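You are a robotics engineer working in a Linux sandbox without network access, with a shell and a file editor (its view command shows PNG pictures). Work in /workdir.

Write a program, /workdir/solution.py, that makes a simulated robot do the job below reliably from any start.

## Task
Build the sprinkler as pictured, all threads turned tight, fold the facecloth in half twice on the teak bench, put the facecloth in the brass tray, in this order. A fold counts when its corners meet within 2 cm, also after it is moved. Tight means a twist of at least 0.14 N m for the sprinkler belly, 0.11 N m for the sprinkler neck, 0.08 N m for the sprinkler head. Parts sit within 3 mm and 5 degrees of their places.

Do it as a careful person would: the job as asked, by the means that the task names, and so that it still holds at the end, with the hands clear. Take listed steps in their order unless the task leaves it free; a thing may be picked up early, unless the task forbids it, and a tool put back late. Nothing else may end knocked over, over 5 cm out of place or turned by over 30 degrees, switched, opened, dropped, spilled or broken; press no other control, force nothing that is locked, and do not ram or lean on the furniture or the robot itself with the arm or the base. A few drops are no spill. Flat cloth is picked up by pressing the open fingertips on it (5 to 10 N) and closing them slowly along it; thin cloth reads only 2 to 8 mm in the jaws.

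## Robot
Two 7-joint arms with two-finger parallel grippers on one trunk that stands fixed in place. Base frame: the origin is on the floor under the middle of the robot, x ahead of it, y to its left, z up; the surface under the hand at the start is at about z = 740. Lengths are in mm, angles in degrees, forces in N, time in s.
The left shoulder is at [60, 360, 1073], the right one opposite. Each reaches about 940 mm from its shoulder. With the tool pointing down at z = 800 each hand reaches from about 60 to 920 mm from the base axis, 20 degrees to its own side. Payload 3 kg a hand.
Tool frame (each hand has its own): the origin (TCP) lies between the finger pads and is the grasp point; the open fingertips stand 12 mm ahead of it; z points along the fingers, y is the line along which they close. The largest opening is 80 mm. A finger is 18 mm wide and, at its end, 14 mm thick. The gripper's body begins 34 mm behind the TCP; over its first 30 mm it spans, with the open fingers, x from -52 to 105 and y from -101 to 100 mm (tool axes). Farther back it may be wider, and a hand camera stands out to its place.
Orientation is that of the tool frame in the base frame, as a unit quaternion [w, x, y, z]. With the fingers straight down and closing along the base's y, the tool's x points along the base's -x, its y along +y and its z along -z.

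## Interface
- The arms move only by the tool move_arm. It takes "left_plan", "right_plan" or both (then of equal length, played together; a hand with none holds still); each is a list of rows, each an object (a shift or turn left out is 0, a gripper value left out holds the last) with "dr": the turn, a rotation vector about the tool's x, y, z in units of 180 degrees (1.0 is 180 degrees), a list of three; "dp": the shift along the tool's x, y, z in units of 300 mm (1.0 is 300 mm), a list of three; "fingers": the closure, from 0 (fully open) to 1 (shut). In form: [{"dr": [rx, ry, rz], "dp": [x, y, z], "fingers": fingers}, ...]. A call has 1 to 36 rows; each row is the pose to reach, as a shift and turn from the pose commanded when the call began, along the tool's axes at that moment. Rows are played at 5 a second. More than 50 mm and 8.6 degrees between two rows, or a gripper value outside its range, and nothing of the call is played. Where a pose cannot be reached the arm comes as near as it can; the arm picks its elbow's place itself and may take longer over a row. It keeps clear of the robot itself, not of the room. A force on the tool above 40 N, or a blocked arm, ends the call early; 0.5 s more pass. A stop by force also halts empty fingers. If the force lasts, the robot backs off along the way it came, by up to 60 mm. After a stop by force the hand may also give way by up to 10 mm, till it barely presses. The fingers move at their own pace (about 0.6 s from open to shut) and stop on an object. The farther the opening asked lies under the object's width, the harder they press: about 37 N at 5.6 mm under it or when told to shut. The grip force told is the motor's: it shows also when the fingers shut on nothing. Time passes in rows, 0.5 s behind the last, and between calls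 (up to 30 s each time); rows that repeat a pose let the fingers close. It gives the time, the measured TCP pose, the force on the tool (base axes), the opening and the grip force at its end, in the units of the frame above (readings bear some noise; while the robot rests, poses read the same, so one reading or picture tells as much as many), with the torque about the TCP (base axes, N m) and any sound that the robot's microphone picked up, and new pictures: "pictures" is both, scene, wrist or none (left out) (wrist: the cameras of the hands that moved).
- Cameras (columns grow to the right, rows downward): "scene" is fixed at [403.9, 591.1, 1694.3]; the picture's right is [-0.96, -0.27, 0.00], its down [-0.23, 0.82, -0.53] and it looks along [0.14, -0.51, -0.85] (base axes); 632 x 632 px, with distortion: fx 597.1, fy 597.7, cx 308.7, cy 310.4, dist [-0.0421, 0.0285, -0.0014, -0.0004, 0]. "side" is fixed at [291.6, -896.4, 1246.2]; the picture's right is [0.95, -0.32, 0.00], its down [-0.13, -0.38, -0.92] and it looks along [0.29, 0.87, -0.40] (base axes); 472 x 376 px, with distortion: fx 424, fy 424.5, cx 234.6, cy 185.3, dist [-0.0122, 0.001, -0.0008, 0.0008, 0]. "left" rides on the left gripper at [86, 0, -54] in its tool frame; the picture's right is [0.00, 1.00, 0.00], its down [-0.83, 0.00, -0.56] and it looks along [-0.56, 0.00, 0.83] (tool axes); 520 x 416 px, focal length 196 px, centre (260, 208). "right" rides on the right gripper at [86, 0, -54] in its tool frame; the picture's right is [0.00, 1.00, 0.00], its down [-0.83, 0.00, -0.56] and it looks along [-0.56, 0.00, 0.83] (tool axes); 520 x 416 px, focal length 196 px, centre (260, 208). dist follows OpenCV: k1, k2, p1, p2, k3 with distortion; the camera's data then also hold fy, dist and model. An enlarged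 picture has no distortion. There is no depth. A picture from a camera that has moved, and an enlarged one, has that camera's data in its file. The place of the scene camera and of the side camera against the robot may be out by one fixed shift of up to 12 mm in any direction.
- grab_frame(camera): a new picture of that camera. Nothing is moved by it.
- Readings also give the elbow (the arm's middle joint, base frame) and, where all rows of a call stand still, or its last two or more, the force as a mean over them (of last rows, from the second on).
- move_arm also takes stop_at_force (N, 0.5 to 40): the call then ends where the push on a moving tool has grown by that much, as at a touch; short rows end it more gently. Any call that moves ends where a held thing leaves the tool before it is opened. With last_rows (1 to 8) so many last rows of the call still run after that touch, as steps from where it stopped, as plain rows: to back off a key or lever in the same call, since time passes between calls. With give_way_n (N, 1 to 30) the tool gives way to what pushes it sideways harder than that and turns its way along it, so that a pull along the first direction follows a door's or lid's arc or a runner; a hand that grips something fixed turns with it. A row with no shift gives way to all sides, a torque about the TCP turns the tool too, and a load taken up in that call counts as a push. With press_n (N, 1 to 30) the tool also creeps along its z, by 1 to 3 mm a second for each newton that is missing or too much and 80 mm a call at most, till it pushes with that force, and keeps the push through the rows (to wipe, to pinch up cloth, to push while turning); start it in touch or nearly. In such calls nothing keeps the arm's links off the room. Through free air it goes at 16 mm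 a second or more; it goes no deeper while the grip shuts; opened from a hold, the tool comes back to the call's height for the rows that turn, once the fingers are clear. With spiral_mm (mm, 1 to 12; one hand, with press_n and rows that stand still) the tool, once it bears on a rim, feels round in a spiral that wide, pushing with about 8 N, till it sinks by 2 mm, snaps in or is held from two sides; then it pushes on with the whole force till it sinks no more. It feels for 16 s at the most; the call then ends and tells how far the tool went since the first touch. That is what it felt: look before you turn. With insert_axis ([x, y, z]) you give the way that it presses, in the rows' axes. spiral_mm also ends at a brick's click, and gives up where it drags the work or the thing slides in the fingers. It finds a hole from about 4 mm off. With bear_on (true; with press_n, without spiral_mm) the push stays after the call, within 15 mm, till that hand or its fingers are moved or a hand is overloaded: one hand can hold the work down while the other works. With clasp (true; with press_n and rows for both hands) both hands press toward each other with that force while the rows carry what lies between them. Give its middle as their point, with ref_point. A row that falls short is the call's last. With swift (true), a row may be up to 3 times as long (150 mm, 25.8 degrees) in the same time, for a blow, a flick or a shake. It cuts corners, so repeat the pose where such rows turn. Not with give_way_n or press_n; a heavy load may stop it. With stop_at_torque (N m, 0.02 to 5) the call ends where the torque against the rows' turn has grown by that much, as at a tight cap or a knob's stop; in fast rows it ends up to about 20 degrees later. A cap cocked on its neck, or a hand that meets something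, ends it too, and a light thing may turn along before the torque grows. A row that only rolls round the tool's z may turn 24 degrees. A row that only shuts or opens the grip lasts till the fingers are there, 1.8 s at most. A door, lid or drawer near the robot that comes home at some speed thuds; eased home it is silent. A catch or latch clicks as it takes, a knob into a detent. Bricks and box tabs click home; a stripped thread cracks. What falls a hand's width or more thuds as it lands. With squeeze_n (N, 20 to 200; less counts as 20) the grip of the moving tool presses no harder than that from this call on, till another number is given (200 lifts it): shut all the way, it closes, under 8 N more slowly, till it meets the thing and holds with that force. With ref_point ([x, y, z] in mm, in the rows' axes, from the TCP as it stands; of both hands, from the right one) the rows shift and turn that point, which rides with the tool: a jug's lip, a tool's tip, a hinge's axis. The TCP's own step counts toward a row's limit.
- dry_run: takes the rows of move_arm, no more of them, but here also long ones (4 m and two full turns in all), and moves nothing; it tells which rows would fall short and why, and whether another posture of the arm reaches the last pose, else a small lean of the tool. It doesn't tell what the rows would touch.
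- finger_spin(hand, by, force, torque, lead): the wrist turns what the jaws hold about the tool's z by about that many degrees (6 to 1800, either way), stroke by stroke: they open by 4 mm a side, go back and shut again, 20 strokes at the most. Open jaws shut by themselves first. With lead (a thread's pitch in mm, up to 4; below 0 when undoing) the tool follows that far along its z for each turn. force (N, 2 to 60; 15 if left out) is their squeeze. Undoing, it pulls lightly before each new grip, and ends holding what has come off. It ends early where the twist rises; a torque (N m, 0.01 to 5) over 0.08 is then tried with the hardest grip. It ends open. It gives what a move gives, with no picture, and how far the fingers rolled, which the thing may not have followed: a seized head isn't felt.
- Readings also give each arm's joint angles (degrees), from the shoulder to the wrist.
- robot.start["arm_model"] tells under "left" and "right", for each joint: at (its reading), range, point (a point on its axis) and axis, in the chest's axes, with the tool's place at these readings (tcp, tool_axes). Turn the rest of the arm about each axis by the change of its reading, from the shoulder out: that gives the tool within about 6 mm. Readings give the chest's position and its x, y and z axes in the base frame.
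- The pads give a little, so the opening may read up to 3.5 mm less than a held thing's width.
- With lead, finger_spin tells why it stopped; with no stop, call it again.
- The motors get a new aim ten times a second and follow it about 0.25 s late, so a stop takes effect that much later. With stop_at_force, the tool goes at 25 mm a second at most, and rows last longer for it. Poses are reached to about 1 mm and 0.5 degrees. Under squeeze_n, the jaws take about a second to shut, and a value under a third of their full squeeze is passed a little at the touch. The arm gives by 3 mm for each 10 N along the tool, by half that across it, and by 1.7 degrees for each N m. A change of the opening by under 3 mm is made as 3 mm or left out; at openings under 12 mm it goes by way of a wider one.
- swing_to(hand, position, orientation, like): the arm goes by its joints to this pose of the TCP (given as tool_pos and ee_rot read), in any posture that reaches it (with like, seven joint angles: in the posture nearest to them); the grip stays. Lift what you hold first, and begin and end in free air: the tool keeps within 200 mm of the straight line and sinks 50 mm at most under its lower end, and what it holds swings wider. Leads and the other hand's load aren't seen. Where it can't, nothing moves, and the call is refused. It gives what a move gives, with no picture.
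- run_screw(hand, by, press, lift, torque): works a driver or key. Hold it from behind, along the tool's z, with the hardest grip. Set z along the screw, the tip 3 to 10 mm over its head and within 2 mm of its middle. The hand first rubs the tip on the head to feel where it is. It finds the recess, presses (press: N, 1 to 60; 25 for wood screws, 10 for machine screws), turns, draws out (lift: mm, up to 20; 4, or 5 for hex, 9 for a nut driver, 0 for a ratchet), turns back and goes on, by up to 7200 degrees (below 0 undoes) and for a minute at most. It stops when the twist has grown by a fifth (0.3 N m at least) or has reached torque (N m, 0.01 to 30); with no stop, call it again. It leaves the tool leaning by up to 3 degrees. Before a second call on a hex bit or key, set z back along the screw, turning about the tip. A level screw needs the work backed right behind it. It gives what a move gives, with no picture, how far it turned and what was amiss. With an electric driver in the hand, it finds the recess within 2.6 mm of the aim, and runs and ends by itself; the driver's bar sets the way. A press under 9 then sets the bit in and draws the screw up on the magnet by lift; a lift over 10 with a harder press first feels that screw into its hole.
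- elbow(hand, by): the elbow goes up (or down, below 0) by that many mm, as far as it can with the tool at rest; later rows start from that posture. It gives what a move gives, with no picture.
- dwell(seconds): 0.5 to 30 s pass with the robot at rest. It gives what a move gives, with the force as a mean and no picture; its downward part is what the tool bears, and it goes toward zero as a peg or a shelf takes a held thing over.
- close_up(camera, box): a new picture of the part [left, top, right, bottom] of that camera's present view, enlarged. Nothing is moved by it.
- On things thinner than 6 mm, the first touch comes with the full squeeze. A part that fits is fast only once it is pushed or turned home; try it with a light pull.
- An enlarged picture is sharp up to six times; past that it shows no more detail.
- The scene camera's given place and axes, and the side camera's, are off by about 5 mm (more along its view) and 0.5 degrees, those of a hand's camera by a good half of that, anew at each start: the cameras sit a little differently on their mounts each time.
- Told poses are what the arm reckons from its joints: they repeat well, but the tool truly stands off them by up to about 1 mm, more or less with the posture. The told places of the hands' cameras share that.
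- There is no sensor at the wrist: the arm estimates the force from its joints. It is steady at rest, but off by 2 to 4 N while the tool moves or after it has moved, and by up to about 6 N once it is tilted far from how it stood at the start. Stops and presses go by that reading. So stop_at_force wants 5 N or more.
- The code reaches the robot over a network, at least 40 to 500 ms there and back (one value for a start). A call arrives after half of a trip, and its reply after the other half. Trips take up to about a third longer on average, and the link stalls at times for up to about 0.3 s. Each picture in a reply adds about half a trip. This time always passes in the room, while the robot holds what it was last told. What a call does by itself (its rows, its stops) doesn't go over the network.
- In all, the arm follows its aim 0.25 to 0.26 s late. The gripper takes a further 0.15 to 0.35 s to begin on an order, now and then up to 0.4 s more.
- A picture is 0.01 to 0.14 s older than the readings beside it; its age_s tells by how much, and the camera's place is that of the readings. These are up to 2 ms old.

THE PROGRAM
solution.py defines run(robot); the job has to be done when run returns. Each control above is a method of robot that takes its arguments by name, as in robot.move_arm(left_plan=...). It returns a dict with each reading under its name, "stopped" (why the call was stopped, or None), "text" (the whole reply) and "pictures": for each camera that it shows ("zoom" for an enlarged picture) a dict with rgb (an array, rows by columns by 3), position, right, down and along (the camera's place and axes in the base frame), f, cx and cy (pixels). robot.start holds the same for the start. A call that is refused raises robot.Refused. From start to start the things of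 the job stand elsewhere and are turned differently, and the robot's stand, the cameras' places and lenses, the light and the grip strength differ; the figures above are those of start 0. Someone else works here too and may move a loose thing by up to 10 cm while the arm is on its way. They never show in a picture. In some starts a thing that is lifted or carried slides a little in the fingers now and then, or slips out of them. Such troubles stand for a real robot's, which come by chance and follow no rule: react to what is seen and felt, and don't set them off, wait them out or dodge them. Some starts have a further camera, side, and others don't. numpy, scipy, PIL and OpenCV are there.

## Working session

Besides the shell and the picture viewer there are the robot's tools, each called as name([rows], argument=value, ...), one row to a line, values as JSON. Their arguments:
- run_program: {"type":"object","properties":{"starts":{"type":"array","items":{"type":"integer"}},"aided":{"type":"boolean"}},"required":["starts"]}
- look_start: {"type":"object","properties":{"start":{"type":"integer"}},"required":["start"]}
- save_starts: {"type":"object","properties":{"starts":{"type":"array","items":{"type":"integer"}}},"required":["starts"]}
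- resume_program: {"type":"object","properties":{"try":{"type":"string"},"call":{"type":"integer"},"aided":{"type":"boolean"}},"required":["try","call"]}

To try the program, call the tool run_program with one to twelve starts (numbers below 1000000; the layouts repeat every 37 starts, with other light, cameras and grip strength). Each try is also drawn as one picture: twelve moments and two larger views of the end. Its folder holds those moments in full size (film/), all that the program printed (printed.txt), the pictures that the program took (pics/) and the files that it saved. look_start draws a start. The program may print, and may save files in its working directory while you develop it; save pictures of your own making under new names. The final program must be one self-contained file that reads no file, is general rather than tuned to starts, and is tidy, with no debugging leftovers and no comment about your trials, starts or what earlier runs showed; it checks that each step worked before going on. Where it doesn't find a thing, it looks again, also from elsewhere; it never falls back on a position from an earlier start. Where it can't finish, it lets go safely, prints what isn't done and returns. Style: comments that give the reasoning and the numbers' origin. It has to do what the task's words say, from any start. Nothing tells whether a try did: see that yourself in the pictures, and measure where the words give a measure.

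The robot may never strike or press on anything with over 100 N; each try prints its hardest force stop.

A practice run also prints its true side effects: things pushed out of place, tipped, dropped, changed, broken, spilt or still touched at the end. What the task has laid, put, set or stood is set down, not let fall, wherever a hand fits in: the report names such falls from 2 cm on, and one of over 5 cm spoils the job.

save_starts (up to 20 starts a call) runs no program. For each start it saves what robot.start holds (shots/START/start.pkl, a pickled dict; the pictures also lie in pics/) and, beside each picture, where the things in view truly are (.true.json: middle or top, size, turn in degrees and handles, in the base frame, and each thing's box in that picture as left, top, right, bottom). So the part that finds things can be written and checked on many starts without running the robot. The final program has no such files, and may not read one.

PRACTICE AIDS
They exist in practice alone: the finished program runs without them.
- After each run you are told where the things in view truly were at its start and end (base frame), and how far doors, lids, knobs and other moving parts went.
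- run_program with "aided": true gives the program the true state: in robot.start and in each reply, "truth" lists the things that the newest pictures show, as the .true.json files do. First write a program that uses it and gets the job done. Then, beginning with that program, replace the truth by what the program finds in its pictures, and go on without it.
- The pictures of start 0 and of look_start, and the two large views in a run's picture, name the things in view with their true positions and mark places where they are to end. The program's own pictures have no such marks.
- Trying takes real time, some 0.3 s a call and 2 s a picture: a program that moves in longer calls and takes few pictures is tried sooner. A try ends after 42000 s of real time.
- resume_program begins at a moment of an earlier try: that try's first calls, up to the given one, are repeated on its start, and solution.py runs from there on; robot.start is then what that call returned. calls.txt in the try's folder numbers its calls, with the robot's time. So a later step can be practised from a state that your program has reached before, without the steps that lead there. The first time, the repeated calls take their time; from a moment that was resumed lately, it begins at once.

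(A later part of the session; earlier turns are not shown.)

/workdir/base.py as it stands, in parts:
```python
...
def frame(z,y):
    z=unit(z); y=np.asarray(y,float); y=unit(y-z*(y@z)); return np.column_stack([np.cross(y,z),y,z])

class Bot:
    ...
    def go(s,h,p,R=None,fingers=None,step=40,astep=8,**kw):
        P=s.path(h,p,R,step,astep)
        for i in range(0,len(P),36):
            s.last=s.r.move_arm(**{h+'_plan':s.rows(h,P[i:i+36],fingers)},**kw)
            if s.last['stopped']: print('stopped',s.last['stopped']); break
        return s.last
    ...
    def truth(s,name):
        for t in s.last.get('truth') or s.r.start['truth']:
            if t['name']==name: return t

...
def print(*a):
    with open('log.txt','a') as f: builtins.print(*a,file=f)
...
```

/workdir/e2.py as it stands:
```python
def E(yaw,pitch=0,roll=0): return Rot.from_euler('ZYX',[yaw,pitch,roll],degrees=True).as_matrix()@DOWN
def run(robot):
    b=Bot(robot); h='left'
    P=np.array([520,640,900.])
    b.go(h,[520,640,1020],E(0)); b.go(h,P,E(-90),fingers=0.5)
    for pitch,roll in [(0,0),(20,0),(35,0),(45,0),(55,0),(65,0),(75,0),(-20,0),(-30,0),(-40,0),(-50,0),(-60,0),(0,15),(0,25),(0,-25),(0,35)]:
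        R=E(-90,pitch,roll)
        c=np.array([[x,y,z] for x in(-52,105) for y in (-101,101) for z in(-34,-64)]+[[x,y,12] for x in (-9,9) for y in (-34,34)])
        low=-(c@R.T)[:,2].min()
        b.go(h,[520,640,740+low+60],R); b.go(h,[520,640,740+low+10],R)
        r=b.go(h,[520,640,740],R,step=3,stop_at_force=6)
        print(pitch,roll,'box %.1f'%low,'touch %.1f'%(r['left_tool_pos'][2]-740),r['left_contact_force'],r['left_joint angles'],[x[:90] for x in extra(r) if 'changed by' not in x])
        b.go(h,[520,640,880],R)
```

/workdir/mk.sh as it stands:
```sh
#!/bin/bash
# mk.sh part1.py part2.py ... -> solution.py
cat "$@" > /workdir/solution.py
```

```bash
mkdir -p /workdir/src /workdir/old; cd /workdir; cp base.py e1.py e2.py dev.py kin.py old/; cat > src/00_head.py <<'E'
"""Builds the sprinkler, folds the facecloth twice and lays it in the brass tray.

Lengths are in mm, angles in degrees, forces in N, all in the robot's base frame.
"""
import itertools

import cv2
import numpy as np
from scipy import ndimage, optimize
from scipy.spatial.transform import Rotation

BENCH = 740.0  # height of the bench top, as the task gives it
UP = np.array([0.0, 0.0, 1.0])


class Mishap(Exception):
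    """A step did not turn out as planned; the caller looks again and has another go."""


# ---------------------------------------------------------------- geometry
# A pose is [x, y, z, yaw, pitch, roll]. With all angles 0 the fingers point down, close along
# the base's y, and the hand's camera is on the robot's side. Yaw is the hand's heading; it is
# never wrapped, so that it also tells how far the wrist is wound. A positive pitch leans the
# hand's body toward its heading and raises the camera.
FINGERS_DOWN = np.diag([-1.0, 1.0, -1.0])


def pose_at(point, yaw=0.0, pitch=0.0, roll=0.0):
    return np.array([*point, yaw, pitch, roll], float)


def axes_of(pose):
    """The tool's x, y and z as columns; also for an array of poses."""
    return Rotation.from_euler('ZYX', pose[..., 3:], degrees=True).as_matrix() @ FINGERS_DOWN


def shifted(pose, shift):
    return pose + np.r_[shift, 0.0, 0.0, 0.0]


def at_height(thing, z):
    """A point or a pose, brought to another height."""
    return np.r_[thing[:2], z, thing[3:]]


def norm(v):
    return np.linalg.norm(v, axis=-1)


def unit(v):
    return v / np.maximum(norm(v), 1e-9)[..., None]


def heading(degrees):
    return np.array([np.cos(np.radians(degrees)), np.sin(np.radians(degrees)), 0.0])


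def bearing(v):
    return np.degrees(np.arctan2(v[1], v[0]))


def wrap(degrees):
    return (degrees + 180) % 360 - 180


def steps_through(ways, stride=40.0, turn=8.0):
    """Cuts the legs between waypoints into even steps. Each waypoint has one pose a hand."""
    steps = []
    for a, b in zip(ways, ways[1:]):
        d = np.atleast_2d(b - a)
        count = int(np.ceil(max(norm(d[:, :3]).max() / stride,
                                (norm(d[:, 3:5]) + np.abs(d[:, 5])).max() / turn, 1)))
        steps += [a + (b - a) * k / count for k in range(1, count + 1)]
    return np.array(steps)
E
cat > src/10_arms.py <<'E'


# ---------------------------------------------------------------- the arms
HANDS = ('left', 'right')
WIDE_OPEN = 80.0
GIVE = 0.3  # mm that the arm gives along the tool for each newton, as the task gives it


def closure(opening):
    return float(np.clip(1 - opening / WIDE_OPEN, 0, 1))


class Arms:
    """Moves the hands by poses in the base frame and keeps the newest readings."""

    def __init__(self, robot):
        self.robot = robot
        self.reply = robot.start
        self.yaw_near = dict.fromkeys(HANDS, 0.0)

    def pose(self, hand):
        w, x, y, z = self.reply[hand + '_ee_rot']
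        turn = Rotation.from_quat([x, y, z, w]) * Rotation.from_matrix(FINGERS_DOWN)
        yaw, pitch, roll = turn.as_euler('ZYX', degrees=True)
        yaw = self.yaw_near[hand] + wrap(yaw - self.yaw_near[hand])
        return pose_at(self.reply[hand + '_tool_pos'], yaw, pitch, roll)

    def width(self, hand):
        return self.reply[hand + '_grip_width']

    def push(self, hand):
        """How hard the tool presses along its fingers."""
        return -axes_of(self.pose(hand))[:, 2] @ self.reply[hand + '_contact_force']

    def rows(self, hand, poses, opening=None):
        """Poses as rows of move_arm, which count from the present pose along the tool's axes."""
        now = self.pose(hand)
        axes = axes_of(now)
        shifts = (poses[:, :3] - now[:3]) @ axes / 300
        turns = Rotation.from_matrix(axes.T @ axes_of(poses)).as_rotvec() / np.pi
        grip = {} if opening is None else {'fingers': closure(opening)}
        return [{'dp': p.tolist(), 'dr': r.tolist(), **grip} for p, r in zip(shifts, turns)]

    def play(self, plans, **options):
        """One call of move_arm. Returns whether it ran to its end."""
        self.reply = self.robot.move_arm(**{hand + '_plan': rows for hand, rows in plans.items()},
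                                         **options)
        return not self.reply['stopped']

    def glide(self, ways, opening=None, stride=40.0, turn=8.0, **options):
        """Takes one hand or both through their waypoints. Returns whether they got there."""
        hands = list(ways)
        points = np.array([[self.pose(hand), *ways[hand]] for hand in hands]).swapaxes(0, 1)
        steps = steps_through(points, stride, turn)
        # 21 rows of 8 degrees stay under half a turn, where a rotation vector would flip.
        size = 21 if np.ptp(points[..., 3:], axis=0).sum(-1).max() > 160 else 36
        for first in range(0, len(steps), size):
            part = steps[first:first + size]
            plans = {hand: self.rows(hand, part[:, k], opening) for k, hand in enumerate(hands)}
            self.yaw_near.update({hand: part[len(part) // 2, k, 3] for k, hand in enumerate(hands)})
            if not self.play(plans, **options):
                return False
            # A row out of reach ends the call without a stop being told.
            miss = np.array([self.pose(hand) for hand in hands]) - part[-1]
            if norm(miss[:, :3]).max() > 12 or np.abs(miss[:, 4]).max() > 4:
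                return False
        return True

    def move_all(self, ways, **options):
        if not self.glide(ways, **options):
            raise Mishap(self.reply['stopped'] or 'a pose was out of reach')

    def move(self, hand, *ways, **options):
        self.move_all({hand: ways}, **options)

    def settle(self, hand, pose):
        """Moves, then makes up for what the arm fell short by."""
        self.move(hand, pose)
        if norm((self.pose(hand) - pose)[:3]) > 0.3:
            self.move(hand, pose)

    def feel(self, hand, pose, stride=3.0):
        """Moves slowly and stops at a touch. Returns whether something was touched."""
        # The force reads up to 4 N off in motion, so 6 N is the lightest sure touch.
        return not self.glide({hand: [pose]}, stride=stride, stop_at_force=6)

    def grip(self, hands, opening, **options):
        self.play({hand: [{'fingers': closure(opening)}] * 3 for hand in hands}, **options)

    def advance(self, hand, distance):
        """Shifts the tool along its fingers, or back for a distance below 0."""
        count = int(abs(distance) // 30) + 1
        return self.play({hand: [{'dp': [0, 0, distance * k / count / 300]}
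                                 for k in range(1, count + 1)]})

    def roll(self, hand, angle, pace=22.0, **options):
        """Turns a hand that points down about its fingers; above 0 is clockwise from above."""
        count = int(np.ceil(abs(angle) / pace))
        self.yaw_near[hand] = self.pose(hand)[3] - angle / 2
        return self.play({hand: [{'dr': [0, 0, angle * k / count / 180]}
                                 for k in range(1, count + 1)]}, **options)

    def ease(self, hand):
        """Takes back the push that a pressing call leaves on."""
        self.advance(hand, -GIVE * max(self.push(hand) - 1, 0))

    def reaches(self, hand, *ways):
        """Whether the arm could follow these waypoints from its present posture."""
        steps = steps_through([self.pose(hand), *ways], stride=400, turn=45)
        reply = self.robot.dry_run(**{hand + '_plan': self.rows(hand, steps)})
        return reply
E
cat > src/20_view.py <<'E'


# ---------------------------------------------------------------- pictures
# The hands' cameras as the task gives them: place and axes in the tool frame, size and lens.
CAMERA_PLACE = np.array([86.0, 0.0, -54.0])
CAMERA_AXES = np.array([[0, 1, 0], [-0.8267, 0, -0.5626], [-0.5626, 0, 0.8267]]).T
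CAMERA_SIZE = np.array([520.0, 416.0])
CAMERA_F = 196.0


class View:
    """A picture of a hand's camera with its geometry. Pixel centres lie on whole numbers."""

    def __init__(self, picture, mount):
        self.rgb = picture['rgb']
        self.told_place = np.array(picture['position'], float)
        self.told_axes = np.array([picture['right'], picture['down'], picture['along']], float).T
        self.f = picture['f']
        self.centre = np.array([picture['cx'], picture['cy']]) - 0.5
        self.remount(mount)

    def remount(self, mount):
        """Corrects the told pose by a shift (mm) and a turn (radians) in the camera's axes."""
        self.place = self.told_place + self.told_axes @ mount[:3]
        self.axes = self.told_axes @ Rotation.from_rotvec(mount[3:]).as_matrix()

    def project(self, points):
        local = (points - self.place) @ self.axes
        return self.centre + self.f * local[..., :2] / np.maximum(local[..., 2:], 1.0)

    def rays(self, pixels):
        flat = (pixels - self.centre) / self.f
        return unit(flat @ self.axes[:, :2].T + self.axes[:, 2])

    def on_level(self, pixels, z):
        rays = self.rays(pixels)
        return self.place + rays * (z - self.place[2]) / np.minimum(rays[..., 2:], -1e-3)

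    def shows(self, pixels, margin=0):
        size = np.array(self.rgb.shape[1::-1]) - 1
        return ((pixels >= margin) & (pixels <= size - margin)).all(-1)


def sample(image, pixels):
    """The image at fractional pixels, given in an array of any shape."""
    flat = pixels.reshape(-1, 2).astype(np.float32)
    rows = -(-len(flat) // 1024)  # cv2.remap takes no side over 32767
    grid = np.resize(flat, (rows, 1024, 2))
    values = cv2.remap(image, grid, None, cv2.INTER_LINEAR, borderMode=cv2.BORDER_REPLICATE)
    return values.reshape(-1, *image.shape[2:])[:len(flat)].reshape(pixels.shape[:-1] + image.shape[2:])


class Eyes:
    """Takes pictures with the hands' cameras."""

    def __init__(self, arms):
        self.arms = arms
        self.mount = {hand: np.zeros(6) for hand in HANDS}

    def whole(self, hand):
        return View(self.arms.robot.grab_frame(camera=hand)['pictures'][hand], self.mount[hand])

    def closer(self, hand, points):
        """The largest picture, up to the six times that are sharp, that holds these points."""
        pose = self.arms.pose(hand)
        local = ((points - pose[:3]) @ axes_of(pose) - CAMERA_PLACE) @ CAMERA_AXES
        pixels = CAMERA_SIZE / 2 + CAMERA_F * local[:, :2] / np.maximum(local[:, 2:], 1.0)
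        half = CAMERA_SIZE / 2 * np.clip((np.ptp(pixels, axis=0) / CAMERA_SIZE).max(), 1 / 6, 1)
        middle = np.clip((pixels.min(0) + pixels.max(0)) / 2, half, CAMERA_SIZE - half)
        reply = self.arms.robot.close_up(camera=hand, box=np.r_[middle - half, middle + half].tolist())
        return View(reply['pictures']['zoom'], self.mount[hand])
E
cat > dev.py <<'E'


# ---- dev hooks
import builtins, pickle, time
def log(*a):
    with open('log.txt','a') as f: builtins.print(*a,file=f)
def extra(r):
    std=('time_s','left_','right_','chest','left joints','right joints','stops so far')
    return [l[:120] for l in r['text'].split('\n') if not l.startswith(std)]
class Spy:
    def __init__(s,robot): s.robot=robot; s.start=robot.start; s.Refused=robot.Refused; s.truth={}; s.shots=[]; s.tag=''; s.note(robot.start)
    def note(s,r):
        for t in r.get('truth') or []: s.truth[t['name'].split()[-1] if t['name']!='towel tray' else 'towel']=t
    def __getattr__(s,name):
        f=getattr(s.robot,name)
        def call(**kw):
            r=f(**kw); s.note(r)
            if name in('grab_frame','close_up'):
                for p in r['pictures'].values():
                    s.shots.append((s.tag,{k:v for k,v in p.items() if k!='rgb'},cv2.imencode('.png',p['rgb'])[1],dict(s.truth)))
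            elif name!='dry_run':
                e=[x for x in extra(r) if 'changed by as much' not in x]
                if e: log('   !',r.get('time_s'),e)
            return r
        return call
    def dump(s): pickle.dump(s.shots,open('shots.pkl','wb'))
def cube(c,r): return np.array(c,float)+np.array(list(itertools.product((-r,r),repeat=3)))
E
cat > e3.py <<'E'
def run(robot):
    R=Spy(robot); A=Arms(R); E=Eyes(A); h='left'
    p=A.pose(h); A.move(h,at_height(p,max(p[2],1060)),pose_at([430,280,1090],0,15))
    R.tag='first'; E.whole(h)
    B=np.array(R.truth['board']['centre'])
    for k,dy in enumerate((-130,130)):
        A.move(h,pose_at([B[0]-70,B[1]+dy,1040],0,12))
        R.tag='wide%d'%k; E.whole(h)
        for sx in(-1,1):
            for sy in(-1,1):
                R.tag='tile%d'%k; E.closer(h,np.array([[B[0]-30+sx*a,B[1]+sy*b,745] for a in(-5,215) for b in(-5,225)]))
    F=np.array(R.truth['foot']['centre']); R.tag='calib'
    for yaw,z in((80,890),(-10,990),(-100,890),(-190,960)):
        A.move(h,pose_at([F[0],F[1],z],yaw)); E.closer(h,F+np.array([[x,y,z] for x in(-42,42) for y in(-42,42) for z in(-20,0)]))
    A.move(h,pose_at([F[0],F[1],890],0))
    for n,r in(('belly',40),('neck',55),('thimble',20),('collar',20),('head',20)):
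        for dx,dy in((-60,-80),(-60,80),(0,0)):
            c=np.array(R.truth[n]['centre']); R.tag=n
            A.move(h,pose_at([c[0]+dx,c[1]+dy,890])); E.closer(h,cube(c,r))
    log(A.reaches(h,pose_at([400,300,900],-120,40),pose_at([900,300,900],-120,40)))
    log(A.reaches(h,pose_at([400,300,900],-120,10)))
    R.dump()
E
./mk.sh src/*.py dev.py e3.py
```

```text
(no output)
```

run_program(starts=[74,75,77,78,80,82,85,86,87,89,90,109], aided=true)

```text
start 74: the program ran to its end; ended at 59 s after 56 calls; force stops 0; side effects: none; picture: runs/020_start74/film.png
truly, at the start (base frame, mm): sprinkler foot middle [561.0, 246.0, 769.0], turned -93.0 degrees; sieve thimble middle [386.0, 296.0, 752.0], turned -10.0 degrees; petal collar middle [432.0, 211.0, 755.0], turned 95.0 degrees; sprinkler belly middle [661.0, 228.0, 776.0], turned -63.0 degrees; sprinkler neck middle [553.0, 377.0, 804.0], turned -93.0 degrees; sprinkler head middle [491.0, 414.0, 763.0], turned 14.0 degrees; facecloth middle [634.0, -340.0, 760.0], its own corners [[616.0, -240.0, 772.0], [704.0, -246.0, 743.0], [710.0, -295.0, 743.0], [515.0, -354.0, 746.0]], 29% lying open; teak bench top [733.0, 178.0, 740.0], turned -90.0 degrees; towel tray top [544.0, -3.0, 744.0], turned -78.0 degrees; sprinkler board middle [544.0, 309.0, 745.0], turned -93.0 degrees; brass tray middle [544.0, -3.0, 749.0], turned -78.0 degrees; sprinkler leaflet middle [873.0, 217.0, 873.0], turned -99.0 degrees
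truly, at the end (base frame, mm): sprinkler foot middle [561.0, 246.0, 769.0], turned -93.0 degrees; sieve thimble middle [386.0, 296.0, 752.0], turned -10.0 degrees; petal collar middle [432.0, 211.0, 755.0], turned 95.0 degrees; sprinkler belly middle [661.0, 228.0, 776.0], turned -63.0 degrees; sprinkler neck middle [553.0, 377.0, 804.0], turned -93.0 degrees; sprinkler head middle [491.0, 414.0, 763.0], turned 14.0 degrees; facecloth middle [634.0, -340.0, 760.0], its own corners [[616.0, -240.0, 772.0], [704.0, -246.0, 743.0], [710.0, -295.0, 743.0], [515.0, -354.0, 746.0]], 29% lying open; teak bench top [733.0, 178.0, 740.0], turned -90.0 degrees; towel tray top [544.0, -3.0, 744.0], turned -78.0 degrees; sprinkler board middle [544.0, 309.0, 745.0], turned -93.0 degrees; brass tray middle [544.0, -3.0, 749.0], turned -78.0 degrees; sprinkler leaflet middle [873.0, 217.0, 873.0], turned -99.0 degrees

start 75: the program ran to its end; ended at 73 s after 56 calls; force stops 0; side effects: none; picture: runs/020_start75/film.png
truly, at the start (base frame, mm): sprinkler foot middle [551.0, 244.0, 769.0], turned -90.0 degrees; sieve thimble middle [470.0, 436.0, 749.0], turned -124.0 degrees; petal collar middle [454.0, 320.0, 755.0], turned 81.0 degrees; sprinkler belly middle [651.0, 331.0, 776.0], turned -99.0 degrees; sprinkler neck middle [541.0, 331.0, 761.0], turned -41.0 degrees; sprinkler head middle [443.0, 373.0, 763.0], turned 63.0 degrees; facecloth middle [607.0, -326.0, 760.0], its own corners [[594.0, -218.0, 769.0], [684.0, -247.0, 743.0], [668.0, -283.0, 749.0], [483.0, -332.0, 747.0]], 28% lying open; teak bench top [733.0, 178.0, 740.0], turned -90.0 degrees; towel tray top [532.0, 71.0, 744.0], turned -89.0 degrees; sprinkler board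 middle [531.0, 306.0, 745.0], turned -90.0 degrees; brass tray middle [532.0, 71.0, 749.0], turned -89.0 degrees
truly, at the end (base frame, mm): sprinkler foot middle [551.0, 244.0, 769.0], turned -90.0 degrees; sieve thimble middle [470.0, 436.0, 749.0], turned -124.0 degrees; petal collar middle [454.0, 320.0, 755.0], turned 81.0 degrees; sprinkler belly middle [651.0, 331.0, 776.0], turned -99.0 degrees; sprinkler neck middle [541.0, 331.0, 761.0], turned -41.0 degrees; sprinkler head middle [443.0, 373.0, 763.0], turned 63.0 degrees; facecloth middle [607.0, -326.0, 760.0], its own corners [[594.0, -218.0, 769.0], [684.0, -247.0, 743.0], [668.0, -283.0, 749.0], [483.0, -332.0, 747.0]], 28% lying open; teak bench top [733.0, 178.0, 740.0], turned -90.0 degrees; towel tray top [532.0, 71.0, 744.0], turned -89.0 degrees; sprinkler board middle [531.0, 306.0, 745.0], turned -90.0 degrees; brass tray middle [532.0, 71.0, 749.0], turned -89.0 degrees

start 77: the program ran to its end; ended at 49 s after 56 calls; force stops 0; side effects: none; picture: runs/020_start77/film.png
truly, at the start (base frame, mm): sprinkler foot middle [574.0, 222.0, 769.0], turned 83.0 degrees; sieve thimble middle [436.0, 353.0, 762.0], turned -24.0 degrees; petal collar middle [395.0, 175.0, 751.0], turned -55.0 degrees; sprinkler belly middle [660.0, 301.0, 776.0], turned -102.0 degrees; sprinkler neck middle [514.0, 320.0, 761.0], turned -154.0 degrees; sprinkler head middle [405.0, 266.0, 763.0], turned -143.0 degrees; facecloth middle [720.0, -393.0, 761.0], its own corners [[650.0, -307.0, 765.0], [737.0, -280.0, 743.0], [749.0, -327.0, 748.0], [624.0, -464.0, 745.0]], 27% lying open; teak bench top [733.0, 128.0, 740.0], turned -90.0 degrees; towel tray top [544.0,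 -35.0, 744.0], turned -72.0 degrees; sprinkler board middle [550.0, 270.0, 745.0], turned -89.0 degrees; brass tray middle [544.0, -35.0, 749.0], turned -72.0 degrees; sprinkler leaflet middle [862.0, 198.0, 873.0], turned -86.0 degrees
truly, at the end (base frame, mm): sprinkler foot middle [574.0, 222.0, 769.0], turned 83.0 degrees; sieve thimble middle [436.0, 353.0, 762.0], turned -24.0 degrees; petal collar middle [395.0, 175.0, 751.0], turned -55.0 degrees; sprinkler belly middle [660.0, 301.0, 776.0], turned -102.0 degrees; sprinkler neck middle [514.0, 320.0, 761.0], turned -154.0 degrees; sprinkler head middle [405.0, 266.0, 763.0], turned -143.0 degrees; facecloth middle [720.0, -393.0, 761.0], its own corners [[650.0, -307.0, 765.0], [737.0, -280.0, 743.0], [749.0, -327.0, 748.0], [624.0, -464.0, 745.0]], 27% lying open; teak bench top [733.0, 128.0, 740.0], turned -90.0 degrees; towel tray top [544.0, -35.0, 744.0], turned -72.0 degrees; sprinkler board middle [550.0, 270.0, 745.0], turned -89.0 degrees; brass tray middle [544.0, -35.0, 749.0], turned -72.0 degrees

start 78: the program ran to its end; ended at 60 s after 56 calls; force stops 0; side effects: none; picture: runs/020_start78/film.png
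truly, at the start (base frame, mm): sprinkler foot middle [492.0, 117.0, 769.0], turned -73.0 degrees; sieve thimble middle [352.0, 147.0, 752.0], turned -178.0 degrees; petal collar middle [316.0, 86.0, 745.0], turned -83.0 degrees; sprinkler belly middle [499.0, 198.0, 776.0], turned -107.0 degrees; sprinkler neck middle [566.0, 136.0, 761.0], turned 146.0 degrees; sprinkler head middle [383.0, 317.0, 755.0], turned 179.0 degrees; facecloth middle [583.0, -523.0, 760.0], its own corners [[560.0, -424.0, 773.0], [649.0, -425.0, 743.0], [645.0, -485.0, 747.0], [464.0, -555.0, 746.0]], 29% lying open; teak bench top [683.0, 28.0, 740.0], turned -90.0 degrees; towel tray top [462.0, -83.0, 744.0], turned -91.0 degrees; sprinkler board middle [509.0, 152.0, 745.0], turned -89.0 degrees; brass tray middle [462.0, -83.0, 749.0], turned -91.0 degrees; sprinkler leaflet middle [817.0, 83.0, 873.0], turned -84.0 degrees
truly, at the end (base frame, mm): sprinkler foot middle [492.0, 117.0, 769.0], turned -73.0 degrees; sieve thimble middle [352.0, 147.0, 752.0], turned -178.0 degrees; petal collar middle [316.0, 86.0, 745.0], turned -83.0 degrees; sprinkler belly middle [499.0, 198.0, 776.0], turned -107.0 degrees; sprinkler neck middle [566.0, 136.0, 761.0], turned 146.0 degrees; sprinkler head middle [383.0, 317.0, 755.0], turned 179.0 degrees; facecloth middle [583.0, -523.0, 760.0], its own corners [[560.0, -424.0, 773.0], [649.0, -425.0, 743.0], [645.0, -485.0, 747.0], [464.0, -555.0, 746.0]], 29% lying open; teak bench top [683.0, 28.0, 740.0], turned -90.0 degrees; towel tray top [462.0, -83.0, 744.0], turned -91.0 degrees; sprinkler board middle [509.0, 152.0, 745.0], turned -89.0 degrees; brass tray middle [462.0, -83.0, 749.0], turned -91.0 degrees

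start 80: the program crashed; ended at 49 s after 45 calls; force stops 0; side effects: none; picture: runs/020_start80/film.png
truly, at the start (base frame, mm): sprinkler foot middle [455.0, 189.0, 769.0], turned -79.0 degrees; sieve thimble middle [414.0, 325.0, 762.0], turned -113.0 degrees; petal collar middle [330.0, 249.0, 751.0], turned -127.0 degrees; sprinkler belly middle [611.0, 78.0, 767.0], turned 135.0 degrees; sprinkler neck middle [508.0, 297.0, 761.0], turned -180.0 degrees; sprinkler head middle [368.0, 174.0, 763.0], turned 104.0 degrees; facecloth middle [554.0, -396.0, 761.0], its own corners [[540.0, -287.0, 768.0], [630.0, -316.0, 743.0], [617.0, -357.0, 747.0], [434.0, -398.0, 751.0]], 27% lying open; teak bench top [683.0, 128.0, 740.0], turned -90.0 degrees; towel tray top [488.0, -48.0, 744.0], turned -93.0 degrees; sprinkler board middle [488.0, 257.0, 745.0], turned -90.0 degrees; brass tray middle [488.0, -48.0, 749.0], turned -93.0 degrees; sprinkler leaflet middle [826.0, 209.0, 873.0], turned -88.0 degrees
truly, at the end (base frame, mm): sprinkler foot middle [455.0, 189.0, 769.0], turned -79.0 degrees; sieve thimble middle [414.0, 325.0, 762.0], turned -113.0 degrees; petal collar middle [330.0, 249.0, 751.0], turned -127.0 degrees; sprinkler belly middle [611.0, 78.0, 767.0], turned 135.0 degrees; sprinkler neck middle [508.0, 297.0, 761.0], turned -180.0 degrees; sprinkler head middle [368.0, 174.0, 763.0], turned 104.0 degrees; facecloth middle [554.0, -396.0, 761.0], its own corners [[540.0, -287.0, 768.0], [630.0, -316.0, 743.0], [617.0, -357.0, 747.0], [434.0, -398.0, 751.0]], 27% lying open; teak bench top [683.0, 128.0, 740.0], turned -90.0 degrees; towel tray top [488.0, -48.0, 744.0], turned -93.0 degrees; sprinkler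 board middle [488.0, 257.0, 745.0], turned -90.0 degrees; brass tray middle [488.0, -48.0, 749.0], turned -93.0 degrees
Traceback (most recent call last):
  File "solution.py", line 302, in run
    A.move(h,pose_at([c[0]+dx,c[1]+dy,890])); E.closer(h,cube(c,r))
    ~~~~~~^^^^^^^^^^^^^^^^^^^^^^^^^^^^^^^^^^
  File "solution.py", line 148, in move
    self.move_all({hand: ways}, **options)
    ~~~~~~~~~~~~~^^^^^^^^^^^^^^^^^^^^^^^^^
  File "solution.py", line 145, in move_all
    raise Mishap(self.reply['stopped'] or 'a pose was out of reach')
<run_path>.Mishap: a pose was out of reach

start 82: the program crashed; ended at 38 s after 37 calls; force stops 0; side effects: none; picture: runs/020_start82/film.png
truly, at the start (base frame, mm): sprinkler foot middle [486.0, 247.0, 769.0], turned 90.0 degrees; sieve thimble middle [304.0, 350.0, 752.0], turned -159.0 degrees; petal collar middle [567.0, 356.0, 755.0], turned -159.0 degrees; sprinkler belly middle [572.0, 251.0, 776.0], turned 172.0 degrees; sprinkler neck middle [457.0, 167.0, 761.0], turned -38.0 degrees; sprinkler head middle [296.0, 164.0, 753.0], turned 156.0 degrees; facecloth middle [590.0, -379.0, 761.0], its own corners [[573.0, -278.0, 772.0], [662.0, -291.0, 743.0], [643.0, -340.0, 749.0], [469.0, -396.0, 749.0]], 27% lying open; teak bench top [683.0, 128.0, 740.0], turned -90.0 degrees; towel tray top [524.0, -41.0, 744.0], turned -94.0 degrees; brass tray middle [524.0, -41.0, 749.0], turned -94.0 degrees; sprinkler board middle [492.0, 269.0, 745.0], turned -88.0 degrees; sprinkler leaflet middle [815.0, 180.0, 873.0], turned -83.0 degrees
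truly, at the end (base frame, mm): sprinkler foot middle [486.0, 247.0, 769.0], turned 90.0 degrees; sieve thimble middle [304.0, 350.0, 752.0], turned -159.0 degrees; petal collar middle [567.0, 356.0, 755.0], turned -159.0 degrees; sprinkler belly middle [572.0, 251.0, 776.0], turned 172.0 degrees; sprinkler neck middle [457.0, 167.0, 761.0], turned -38.0 degrees; sprinkler head middle [296.0, 164.0, 753.0], turned 156.0 degrees; facecloth middle [590.0, -379.0, 761.0], its own corners [[573.0, -278.0, 772.0], [662.0, -291.0, 743.0], [643.0, -340.0, 749.0], [469.0, -396.0, 749.0]], 27% lying open; teak bench top [683.0, 128.0, 740.0], turned -90.0 degrees; towel tray top [524.0, -41.0, 744.0], turned -94.0 degrees; sprinkler board middle [492.0, 269.0, 745.0], turned -88.0 degrees; brass tray middle [524.0, -41.0, 749.0], turned -94.0 degrees
Traceback (most recent call last):
  File "solution.py", line 302, in run
    A.move(h,pose_at([c[0]+dx,c[1]+dy,890])); E.closer(h,cube(c,r))
    ~~~~~~^^^^^^^^^^^^^^^^^^^^^^^^^^^^^^^^^^
  File "solution.py", line 148, in move
    self.move_all({hand: ways}, **options)
    ~~~~~~~~~~~~~^^^^^^^^^^^^^^^^^^^^^^^^^
  File "solution.py", line 145, in move_all
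    raise Mishap(self.reply['stopped'] or 'a pose was out of reach')
<run_path>.Mishap: a pose was out of reach

start 85: the program crashed; ended at 53 s after 37 calls; force stops 0; side effects: none; picture: runs/020_start85/film.png
truly, at the start (base frame, mm): sprinkler foot middle [416.0, 247.0, 769.0], turned 89.0 degrees; sieve thimble middle [276.0, 377.0, 749.0], turned 77.0 degrees; petal collar middle [345.0, 300.0, 755.0], turned 78.0 degrees; sprinkler belly middle [560.0, 371.0, 776.0], turned 62.0 degrees; sprinkler neck middle [486.0, 349.0, 761.0], turned 48.0 degrees; sprinkler head middle [248.0, 256.0, 753.0], turned -29.0 degrees; facecloth middle [503.0, -326.0, 761.0], its own corners [[499.0, -218.0, 770.0], [587.0, -252.0, 743.0], [562.0, -296.0, 749.0], [380.0, -331.0, 747.0]], 26% lying open; teak bench top [633.0, 178.0, 740.0], turned -90.0 degrees; towel tray top [452.0, -3.0, 744.0], turned -86.0 degrees; sprinkler board middle [438.0, 307.0, 745.0], turned -90.0 degrees; sprinkler leaflet middle [791.0, 184.0, 873.0], turned -91.0 degrees; brass tray middle [452.0, -3.0, 749.0], turned -86.0 degrees
truly, at the end (base frame, mm): sprinkler foot middle [416.0, 247.0, 769.0], turned 89.0 degrees; sieve thimble middle [276.0, 377.0, 749.0], turned 77.0 degrees; petal collar middle [345.0, 300.0, 755.0], turned 78.0 degrees; sprinkler belly middle [560.0, 371.0, 776.0], turned 62.0 degrees; sprinkler neck middle [486.0, 349.0, 761.0], turned 48.0 degrees; sprinkler head middle [248.0, 256.0, 753.0], turned -29.0 degrees; facecloth middle [503.0, -326.0, 761.0], its own corners [[499.0, -218.0, 770.0], [587.0, -252.0, 743.0], [562.0, -296.0, 749.0], [380.0, -331.0, 747.0]], 26% lying open; teak bench top [633.0, 178.0, 740.0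], turned -90.0 degrees; towel tray top [452.0, -3.0, 744.0], turned -86.0 degrees; sprinkler board middle [438.0, 307.0, 745.0], turned -90.0 degrees; brass tray middle [452.0, -3.0, 749.0], turned -86.0 degrees
Traceback (most recent call last):
  File "solution.py", line 302, in run
    A.move(h,pose_at([c[0]+dx,c[1]+dy,890])); E.closer(h,cube(c,r))
    ~~~~~~^^^^^^^^^^^^^^^^^^^^^^^^^^^^^^^^^^
  File "solution.py", line 148, in move
    self.move_all({hand: ways}, **options)
    ~~~~~~~~~~~~~^^^^^^^^^^^^^^^^^^^^^^^^^
  File "solution.py", line 145, in move_all
    raise Mishap(self.reply['stopped'] or 'a pose was out of reach')
<run_path>.Mishap: a pose was out of reach

start 86: the program crashed; ended at 41 s after 39 calls; force stops 0; side effects: none; picture: runs/020_start86/film.png
truly, at the start (base frame, mm): sprinkler foot middle [460.0, 154.0, 769.0], turned 162.0 degrees; sieve thimble middle [349.0, 272.0, 762.0], turned -113.0 degrees; petal collar middle [545.0, 327.0, 750.0], turned 149.0 degrees; sprinkler belly middle [597.0, 175.0, 776.0], turned 95.0 degrees; sprinkler neck middle [449.0, 240.0, 761.0], turned -167.0 degrees; sprinkler head middle [343.0, 118.0, 763.0], turned 119.0 degrees; facecloth middle [591.0, -431.0, 761.0], its own corners [[513.0, -338.0, 764.0], [612.0, -318.0, 743.0], [612.0, -373.0, 750.0], [495.0, -483.0, 743.0]], 28% lying open; teak bench top [683.0, 78.0, 740.0], turned -90.0 degrees; towel tray top [496.0, -64.0, 744.0], turned -81.0 degrees; sprinkler leaflet middle [827.0, 47.0, 873.0], turned -98.0 degrees; sprinkler board middle [488.0, 207.0, 745.0], turned -90.0 degrees; brass tray middle [496.0, -64.0, 749.0], turned -81.0 degrees
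truly, at the end (base frame, mm): sprinkler foot middle [460.0, 154.0, 769.0], turned 162.0 degrees; sieve thimble middle [349.0, 272.0, 762.0], turned -113.0 degrees; petal collar middle [545.0, 327.0, 750.0], turned 149.0 degrees; sprinkler belly middle [597.0, 175.0, 776.0], turned 95.0 degrees; sprinkler neck middle [449.0, 240.0, 761.0], turned -167.0 degrees; sprinkler head middle [343.0, 118.0, 763.0], turned 119.0 degrees; facecloth middle [591.0, -431.0, 761.0], its own corners [[513.0, -338.0, 764.0], [612.0, -318.0, 743.0], [612.0, -373.0, 750.0], [495.0, -483.0, 743.0]], 28% lying open; teak bench top [683.0, 78.0, 740.0], turned -90.0 degrees; towel tray top [496.0, -64.0, 744.0], turned -81.0 degrees; sprinkler board middle [488.0, 207.0, 745.0], turned -90.0 degrees; brass tray middle [496.0, -64.0, 749.0], turned -81.0 degrees
Traceback (most recent call last):
  File "solution.py", line 302, in run
    A.move(h,pose_at([c[0]+dx,c[1]+dy,890])); E.closer(h,cube(c,r))
    ~~~~~~^^^^^^^^^^^^^^^^^^^^^^^^^^^^^^^^^^
  File "solution.py", line 148, in move
    self.move_all({hand: ways}, **options)
    ~~~~~~~~~~~~~^^^^^^^^^^^^^^^^^^^^^^^^^
  File "solution.py", line 145, in move_all
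    raise Mishap(self.reply['stopped'] or 'a pose was out of reach')
<run_path>.Mishap: a pose was out of reach

start 87: the program crashed; ended at 62 s after 51 calls; force stops 0; side effects: none; picture: runs/020_start87/film.png
truly, at the start (base frame, mm): sprinkler foot middle [532.0, 267.0, 769.0], turned 115.0 degrees; sieve thimble middle [520.0, 434.0, 749.0], turned 151.0 degrees; petal collar middle [415.0, 264.0, 755.0], turned 97.0 degrees; sprinkler belly middle [582.0, 364.0, 786.0], turned -92.0 degrees; sprinkler neck middle [448.0, 344.0, 761.0], turned 107.0 degrees; sprinkler head middle [335.0, 294.0, 763.0], turned -123.0 degrees; facecloth middle [643.0, -323.0, 760.0], its own corners [[617.0, -225.0, 770.0], [701.0, -219.0, 743.0], [685.0, -282.0, 751.0], [527.0, -353.0, 748.0]], 29% lying open; teak bench top [683.0, 178.0, 740.0], turned -90.0 degrees; towel tray top [504.0, -3.0, 744.0], turned -99.0 degrees; sprinkler leaflet middle [816.0, 164.0, 873.0], turned -94.0 degrees; sprinkler board middle [480.0, 312.0, 745.0], turned -92.0 degrees; brass tray middle [504.0, -3.0, 749.0], turned -99.0 degrees
truly, at the end (base frame, mm): sprinkler foot middle [532.0, 267.0, 769.0], turned 115.0 degrees; sieve thimble middle [520.0, 434.0, 749.0], turned 151.0 degrees; petal collar middle [415.0, 264.0, 755.0], turned 97.0 degrees; sprinkler belly middle [582.0, 364.0, 786.0], turned -92.0 degrees; sprinkler neck middle [448.0, 344.0, 761.0], turned 107.0 degrees; sprinkler head middle [335.0, 294.0, 763.0], turned -123.0 degrees; facecloth middle [643.0, -323.0, 760.0], its own corners [[617.0, -225.0, 770.0], [701.0, -219.0, 743.0], [685.0, -282.0, 751.0], [527.0, -353.0, 748.0]], 29% lying open; teak bench top [683.0,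 178.0, 740.0], turned -90.0 degrees; towel tray top [504.0, -3.0, 744.0], turned -99.0 degrees; sprinkler board middle [480.0, 312.0, 745.0], turned -92.0 degrees; brass tray middle [504.0, -3.0, 749.0], turned -99.0 degrees
Traceback (most recent call last):
  File "solution.py", line 302, in run
    A.move(h,pose_at([c[0]+dx,c[1]+dy,890])); E.closer(h,cube(c,r))
    ~~~~~~^^^^^^^^^^^^^^^^^^^^^^^^^^^^^^^^^^
  File "solution.py", line 148, in move
    self.move_all({hand: ways}, **options)
    ~~~~~~~~~~~~~^^^^^^^^^^^^^^^^^^^^^^^^^
  File "solution.py", line 145, in move_all
    raise Mishap(self.reply['stopped'] or 'a pose was out of reach')
<run_path>.Mishap: a pose was out of reach

start 89: the program crashed; ended at 47 s after 37 calls; force stops 0; side effects: none; picture: runs/020_start89/film.png
truly, at the start (base frame, mm): sprinkler foot middle [458.0, 245.0, 769.0], turned -90.0 degrees; sieve thimble middle [331.0, 338.0, 762.0], turned -111.0 degrees; petal collar middle [296.0, 260.0, 755.0], turned -155.0 degrees; sprinkler belly middle [523.0, 353.0, 776.0], turned -72.0 degrees; sprinkler neck middle [424.0, 341.0, 761.0], turned -30.0 degrees; sprinkler head middle [367.0, 438.0, 752.0], turned 132.0 degrees; facecloth middle [593.0, -316.0, 760.0], its own corners [[546.0, -213.0, 763.0], [635.0, -211.0, 743.0], [632.0, -260.0, 753.0], [490.0, -341.0, 743.0]], 28% lying open; teak bench top [633.0, 178.0, 740.0], turned -90.0 degrees; towel tray top [424.0, 50.0, 744.0], turned -93.0 degrees; sprinkler board middle [438.0, 307.0, 745.0], turned -90.0 degrees; brass tray middle [424.0, 50.0, 749.0], turned -93.0 degrees; sprinkler leaflet middle [736.0, 173.0, 873.0], turned -92.0 degrees
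truly, at the end (base frame, mm): sprinkler foot middle [458.0, 245.0, 769.0], turned -90.0 degrees; sieve thimble middle [331.0, 338.0, 762.0], turned -111.0 degrees; petal collar middle [296.0, 260.0, 755.0], turned -155.0 degrees; sprinkler belly middle [523.0, 353.0, 776.0], turned -72.0 degrees; sprinkler neck middle [424.0, 341.0, 761.0], turned -30.0 degrees; sprinkler head middle [367.0, 438.0, 752.0], turned 132.0 degrees; facecloth middle [593.0, -316.0, 760.0], its own corners [[546.0, -213.0, 763.0], [635.0, -211.0, 743.0], [632.0, -260.0, 753.0], [490.0, -341.0, 743.0]], 28% lying open; teak bench top [633.0, 178.0, 740.0], turned -90.0 degrees; towel tray top [424.0, 50.0, 744.0], turned -93.0 degrees; sprinkler board middle [438.0, 307.0, 745.0], turned -90.0 degrees; brass tray middle [424.0, 50.0, 749.0], turned -93.0 degrees; sprinkler leaflet middle [736.0, 173.0, 873.0], turned -92.0 degrees
Traceback (most recent call last):
  File "solution.py", line 302, in run
    A.move(h,pose_at([c[0]+dx,c[1]+dy,890])); E.closer(h,cube(c,r))
    ~~~~~~^^^^^^^^^^^^^^^^^^^^^^^^^^^^^^^^^^
  File "solution.py", line 148, in move
    self.move_all({hand: ways}, **options)
    ~~~~~~~~~~~~~^^^^^^^^^^^^^^^^^^^^^^^^^
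  File "solution.py", line 145, in move_all
    raise Mishap(self.reply['stopped'] or 'a pose was out of reach')
<run_path>.Mishap: a pose was out of reach

start 90: the program crashed; ended at 42 s after 39 calls; force stops 0; side effects: none; picture: runs/020_start90/film.png
truly, at the start (base frame, mm): sprinkler foot middle [445.0, 194.0, 769.0], turned -90.0 degrees; sieve thimble middle [354.0, 310.0, 762.0], turned -123.0 degrees; petal collar middle [349.0, 164.0, 755.0], turned -148.0 degrees; sprinkler belly middle [471.0, 320.0, 776.0], turned 66.0 degrees; sprinkler neck middle [515.0, 213.0, 765.0], turned -154.0 degrees; sprinkler head middle [278.0, 408.0, 753.0], turned 52.0 degrees; facecloth middle [566.0, -425.0, 760.0], its own corners [[510.0, -325.0, 763.0], [603.0, -316.0, 743.0], [597.0, -358.0, 751.0], [468.0, -459.0, 743.0]], 28% lying open; teak bench top [633.0, 128.0, 740.0], turned -90.0 degrees; towel tray top [457.0, -3.0, 744.0], turned -95.0 degrees; sprinkler leaflet middle [772.0, 159.0, 873.0], turned -100.0 degrees; brass tray middle [457.0, -3.0, 749.0], turned -95.0 degrees; sprinkler board middle [424.0, 256.0, 745.0], turned -90.0 degrees
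truly, at the end (base frame, mm): sprinkler foot middle [445.0, 194.0, 769.0], turned -90.0 degrees; sieve thimble middle [354.0, 310.0, 762.0], turned -123.0 degrees; petal collar middle [349.0, 164.0, 755.0], turned -148.0 degrees; sprinkler belly middle [471.0, 320.0, 776.0], turned 66.0 degrees; sprinkler neck middle [515.0, 213.0, 765.0], turned -154.0 degrees; sprinkler head middle [278.0, 408.0, 753.0], turned 52.0 degrees; facecloth middle [566.0, -425.0, 760.0], its own corners [[510.0, -325.0, 763.0], [603.0, -316.0, 743.0], [597.0, -358.0, 751.0], [468.0, -459.0, 743.0]], 28% lying open; teak bench top [633.0, 128.0, 740.0], turned -90.0 degrees; towel tray top [457.0, -3.0, 744.0], turned -95.0 degrees; sprinkler board middle [424.0, 256.0, 745.0], turned -90.0 degrees; brass tray middle [457.0, -3.0, 749.0], turned -95.0 degrees
Traceback (most recent call last):
  File "solution.py", line 302, in run
    A.move(h,pose_at([c[0]+dx,c[1]+dy,890])); E.closer(h,cube(c,r))
    ~~~~~~^^^^^^^^^^^^^^^^^^^^^^^^^^^^^^^^^^
  File "solution.py", line 148, in move
    self.move_all({hand: ways}, **options)
    ~~~~~~~~~~~~~^^^^^^^^^^^^^^^^^^^^^^^^^
  File "solution.py", line 145, in move_all
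    raise Mishap(self.reply['stopped'] or 'a pose was out of reach')
<run_path>.Mishap: a pose was out of reach

start 109: the program crashed; ended at 41 s after 39 calls; force stops 0; side effects: none; picture: runs/020_start109/film.png
truly, at the start (base frame, mm): sprinkler foot middle [517.0, 328.0, 769.0], turned 78.0 degrees; sieve thimble middle [375.0, 404.0, 749.0], turned -92.0 degrees; petal collar middle [401.0, 474.0, 751.0], turned 124.0 degrees; sprinkler belly middle [641.0, 440.0, 776.0], turned 64.0 degrees; sprinkler neck middle [656.0, 350.0, 761.0], turned 32.0 degrees; sprinkler head middle [542.0, 511.0, 753.0], turned -156.0 degrees; facecloth middle [706.0, -310.0, 762.0], its own corners [[689.0, -210.0, 770.0], [774.0, -217.0, 743.0], [768.0, -267.0, 745.0], [584.0, -333.0, 749.0]], 27% lying open; teak bench top [733.0, 228.0, 740.0], turned -90.0 degrees; towel tray top [529.0, 85.0, 744.0], turned -83.0 degrees; sprinkler board middle [538.0, 357.0, 745.0], turned -90.0 degrees; brass tray middle [529.0, 85.0, 749.0], turned -83.0 degrees; sprinkler leaflet middle [846.0, 202.0, 873.0], turned -85.0 degrees
truly, at the end (base frame, mm): sprinkler foot middle [517.0, 328.0, 769.0], turned 78.0 degrees; sieve thimble middle [375.0, 404.0, 749.0], turned -92.0 degrees; petal collar middle [401.0, 474.0, 751.0], turned 124.0 degrees; sprinkler belly middle [641.0, 440.0, 776.0], turned 64.0 degrees; sprinkler neck middle [656.0, 350.0, 761.0], turned 32.0 degrees; sprinkler head middle [542.0, 511.0, 753.0], turned -156.0 degrees; facecloth middle [706.0, -310.0, 762.0], its own corners [[689.0, -210.0, 770.0], [774.0, -217.0, 743.0], [768.0, -267.0, 745.0], [584.0, -333.0, 749.0]], 27% lying open; teak bench top [733.0, 228.0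, 740.0], turned -90.0 degrees; towel tray top [529.0, 85.0, 744.0], turned -83.0 degrees; sprinkler board middle [538.0, 357.0, 745.0], turned -90.0 degrees; brass tray middle [529.0, 85.0, 749.0], turned -83.0 degrees
Traceback (most recent call last):
  File "solution.py", line 302, in run
    A.move(h,pose_at([c[0]+dx,c[1]+dy,890])); E.closer(h,cube(c,r))
    ~~~~~~^^^^^^^^^^^^^^^^^^^^^^^^^^^^^^^^^^
  File "solution.py", line 148, in move
    self.move_all({hand: ways}, **options)
    ~~~~~~~~~~~~~^^^^^^^^^^^^^^^^^^^^^^^^^
  File "solution.py", line 145, in move_all
    raise Mishap(self.reply['stopped'] or 'a pose was out of reach')
<run_path>.Mishap: a pose was out of reach
```

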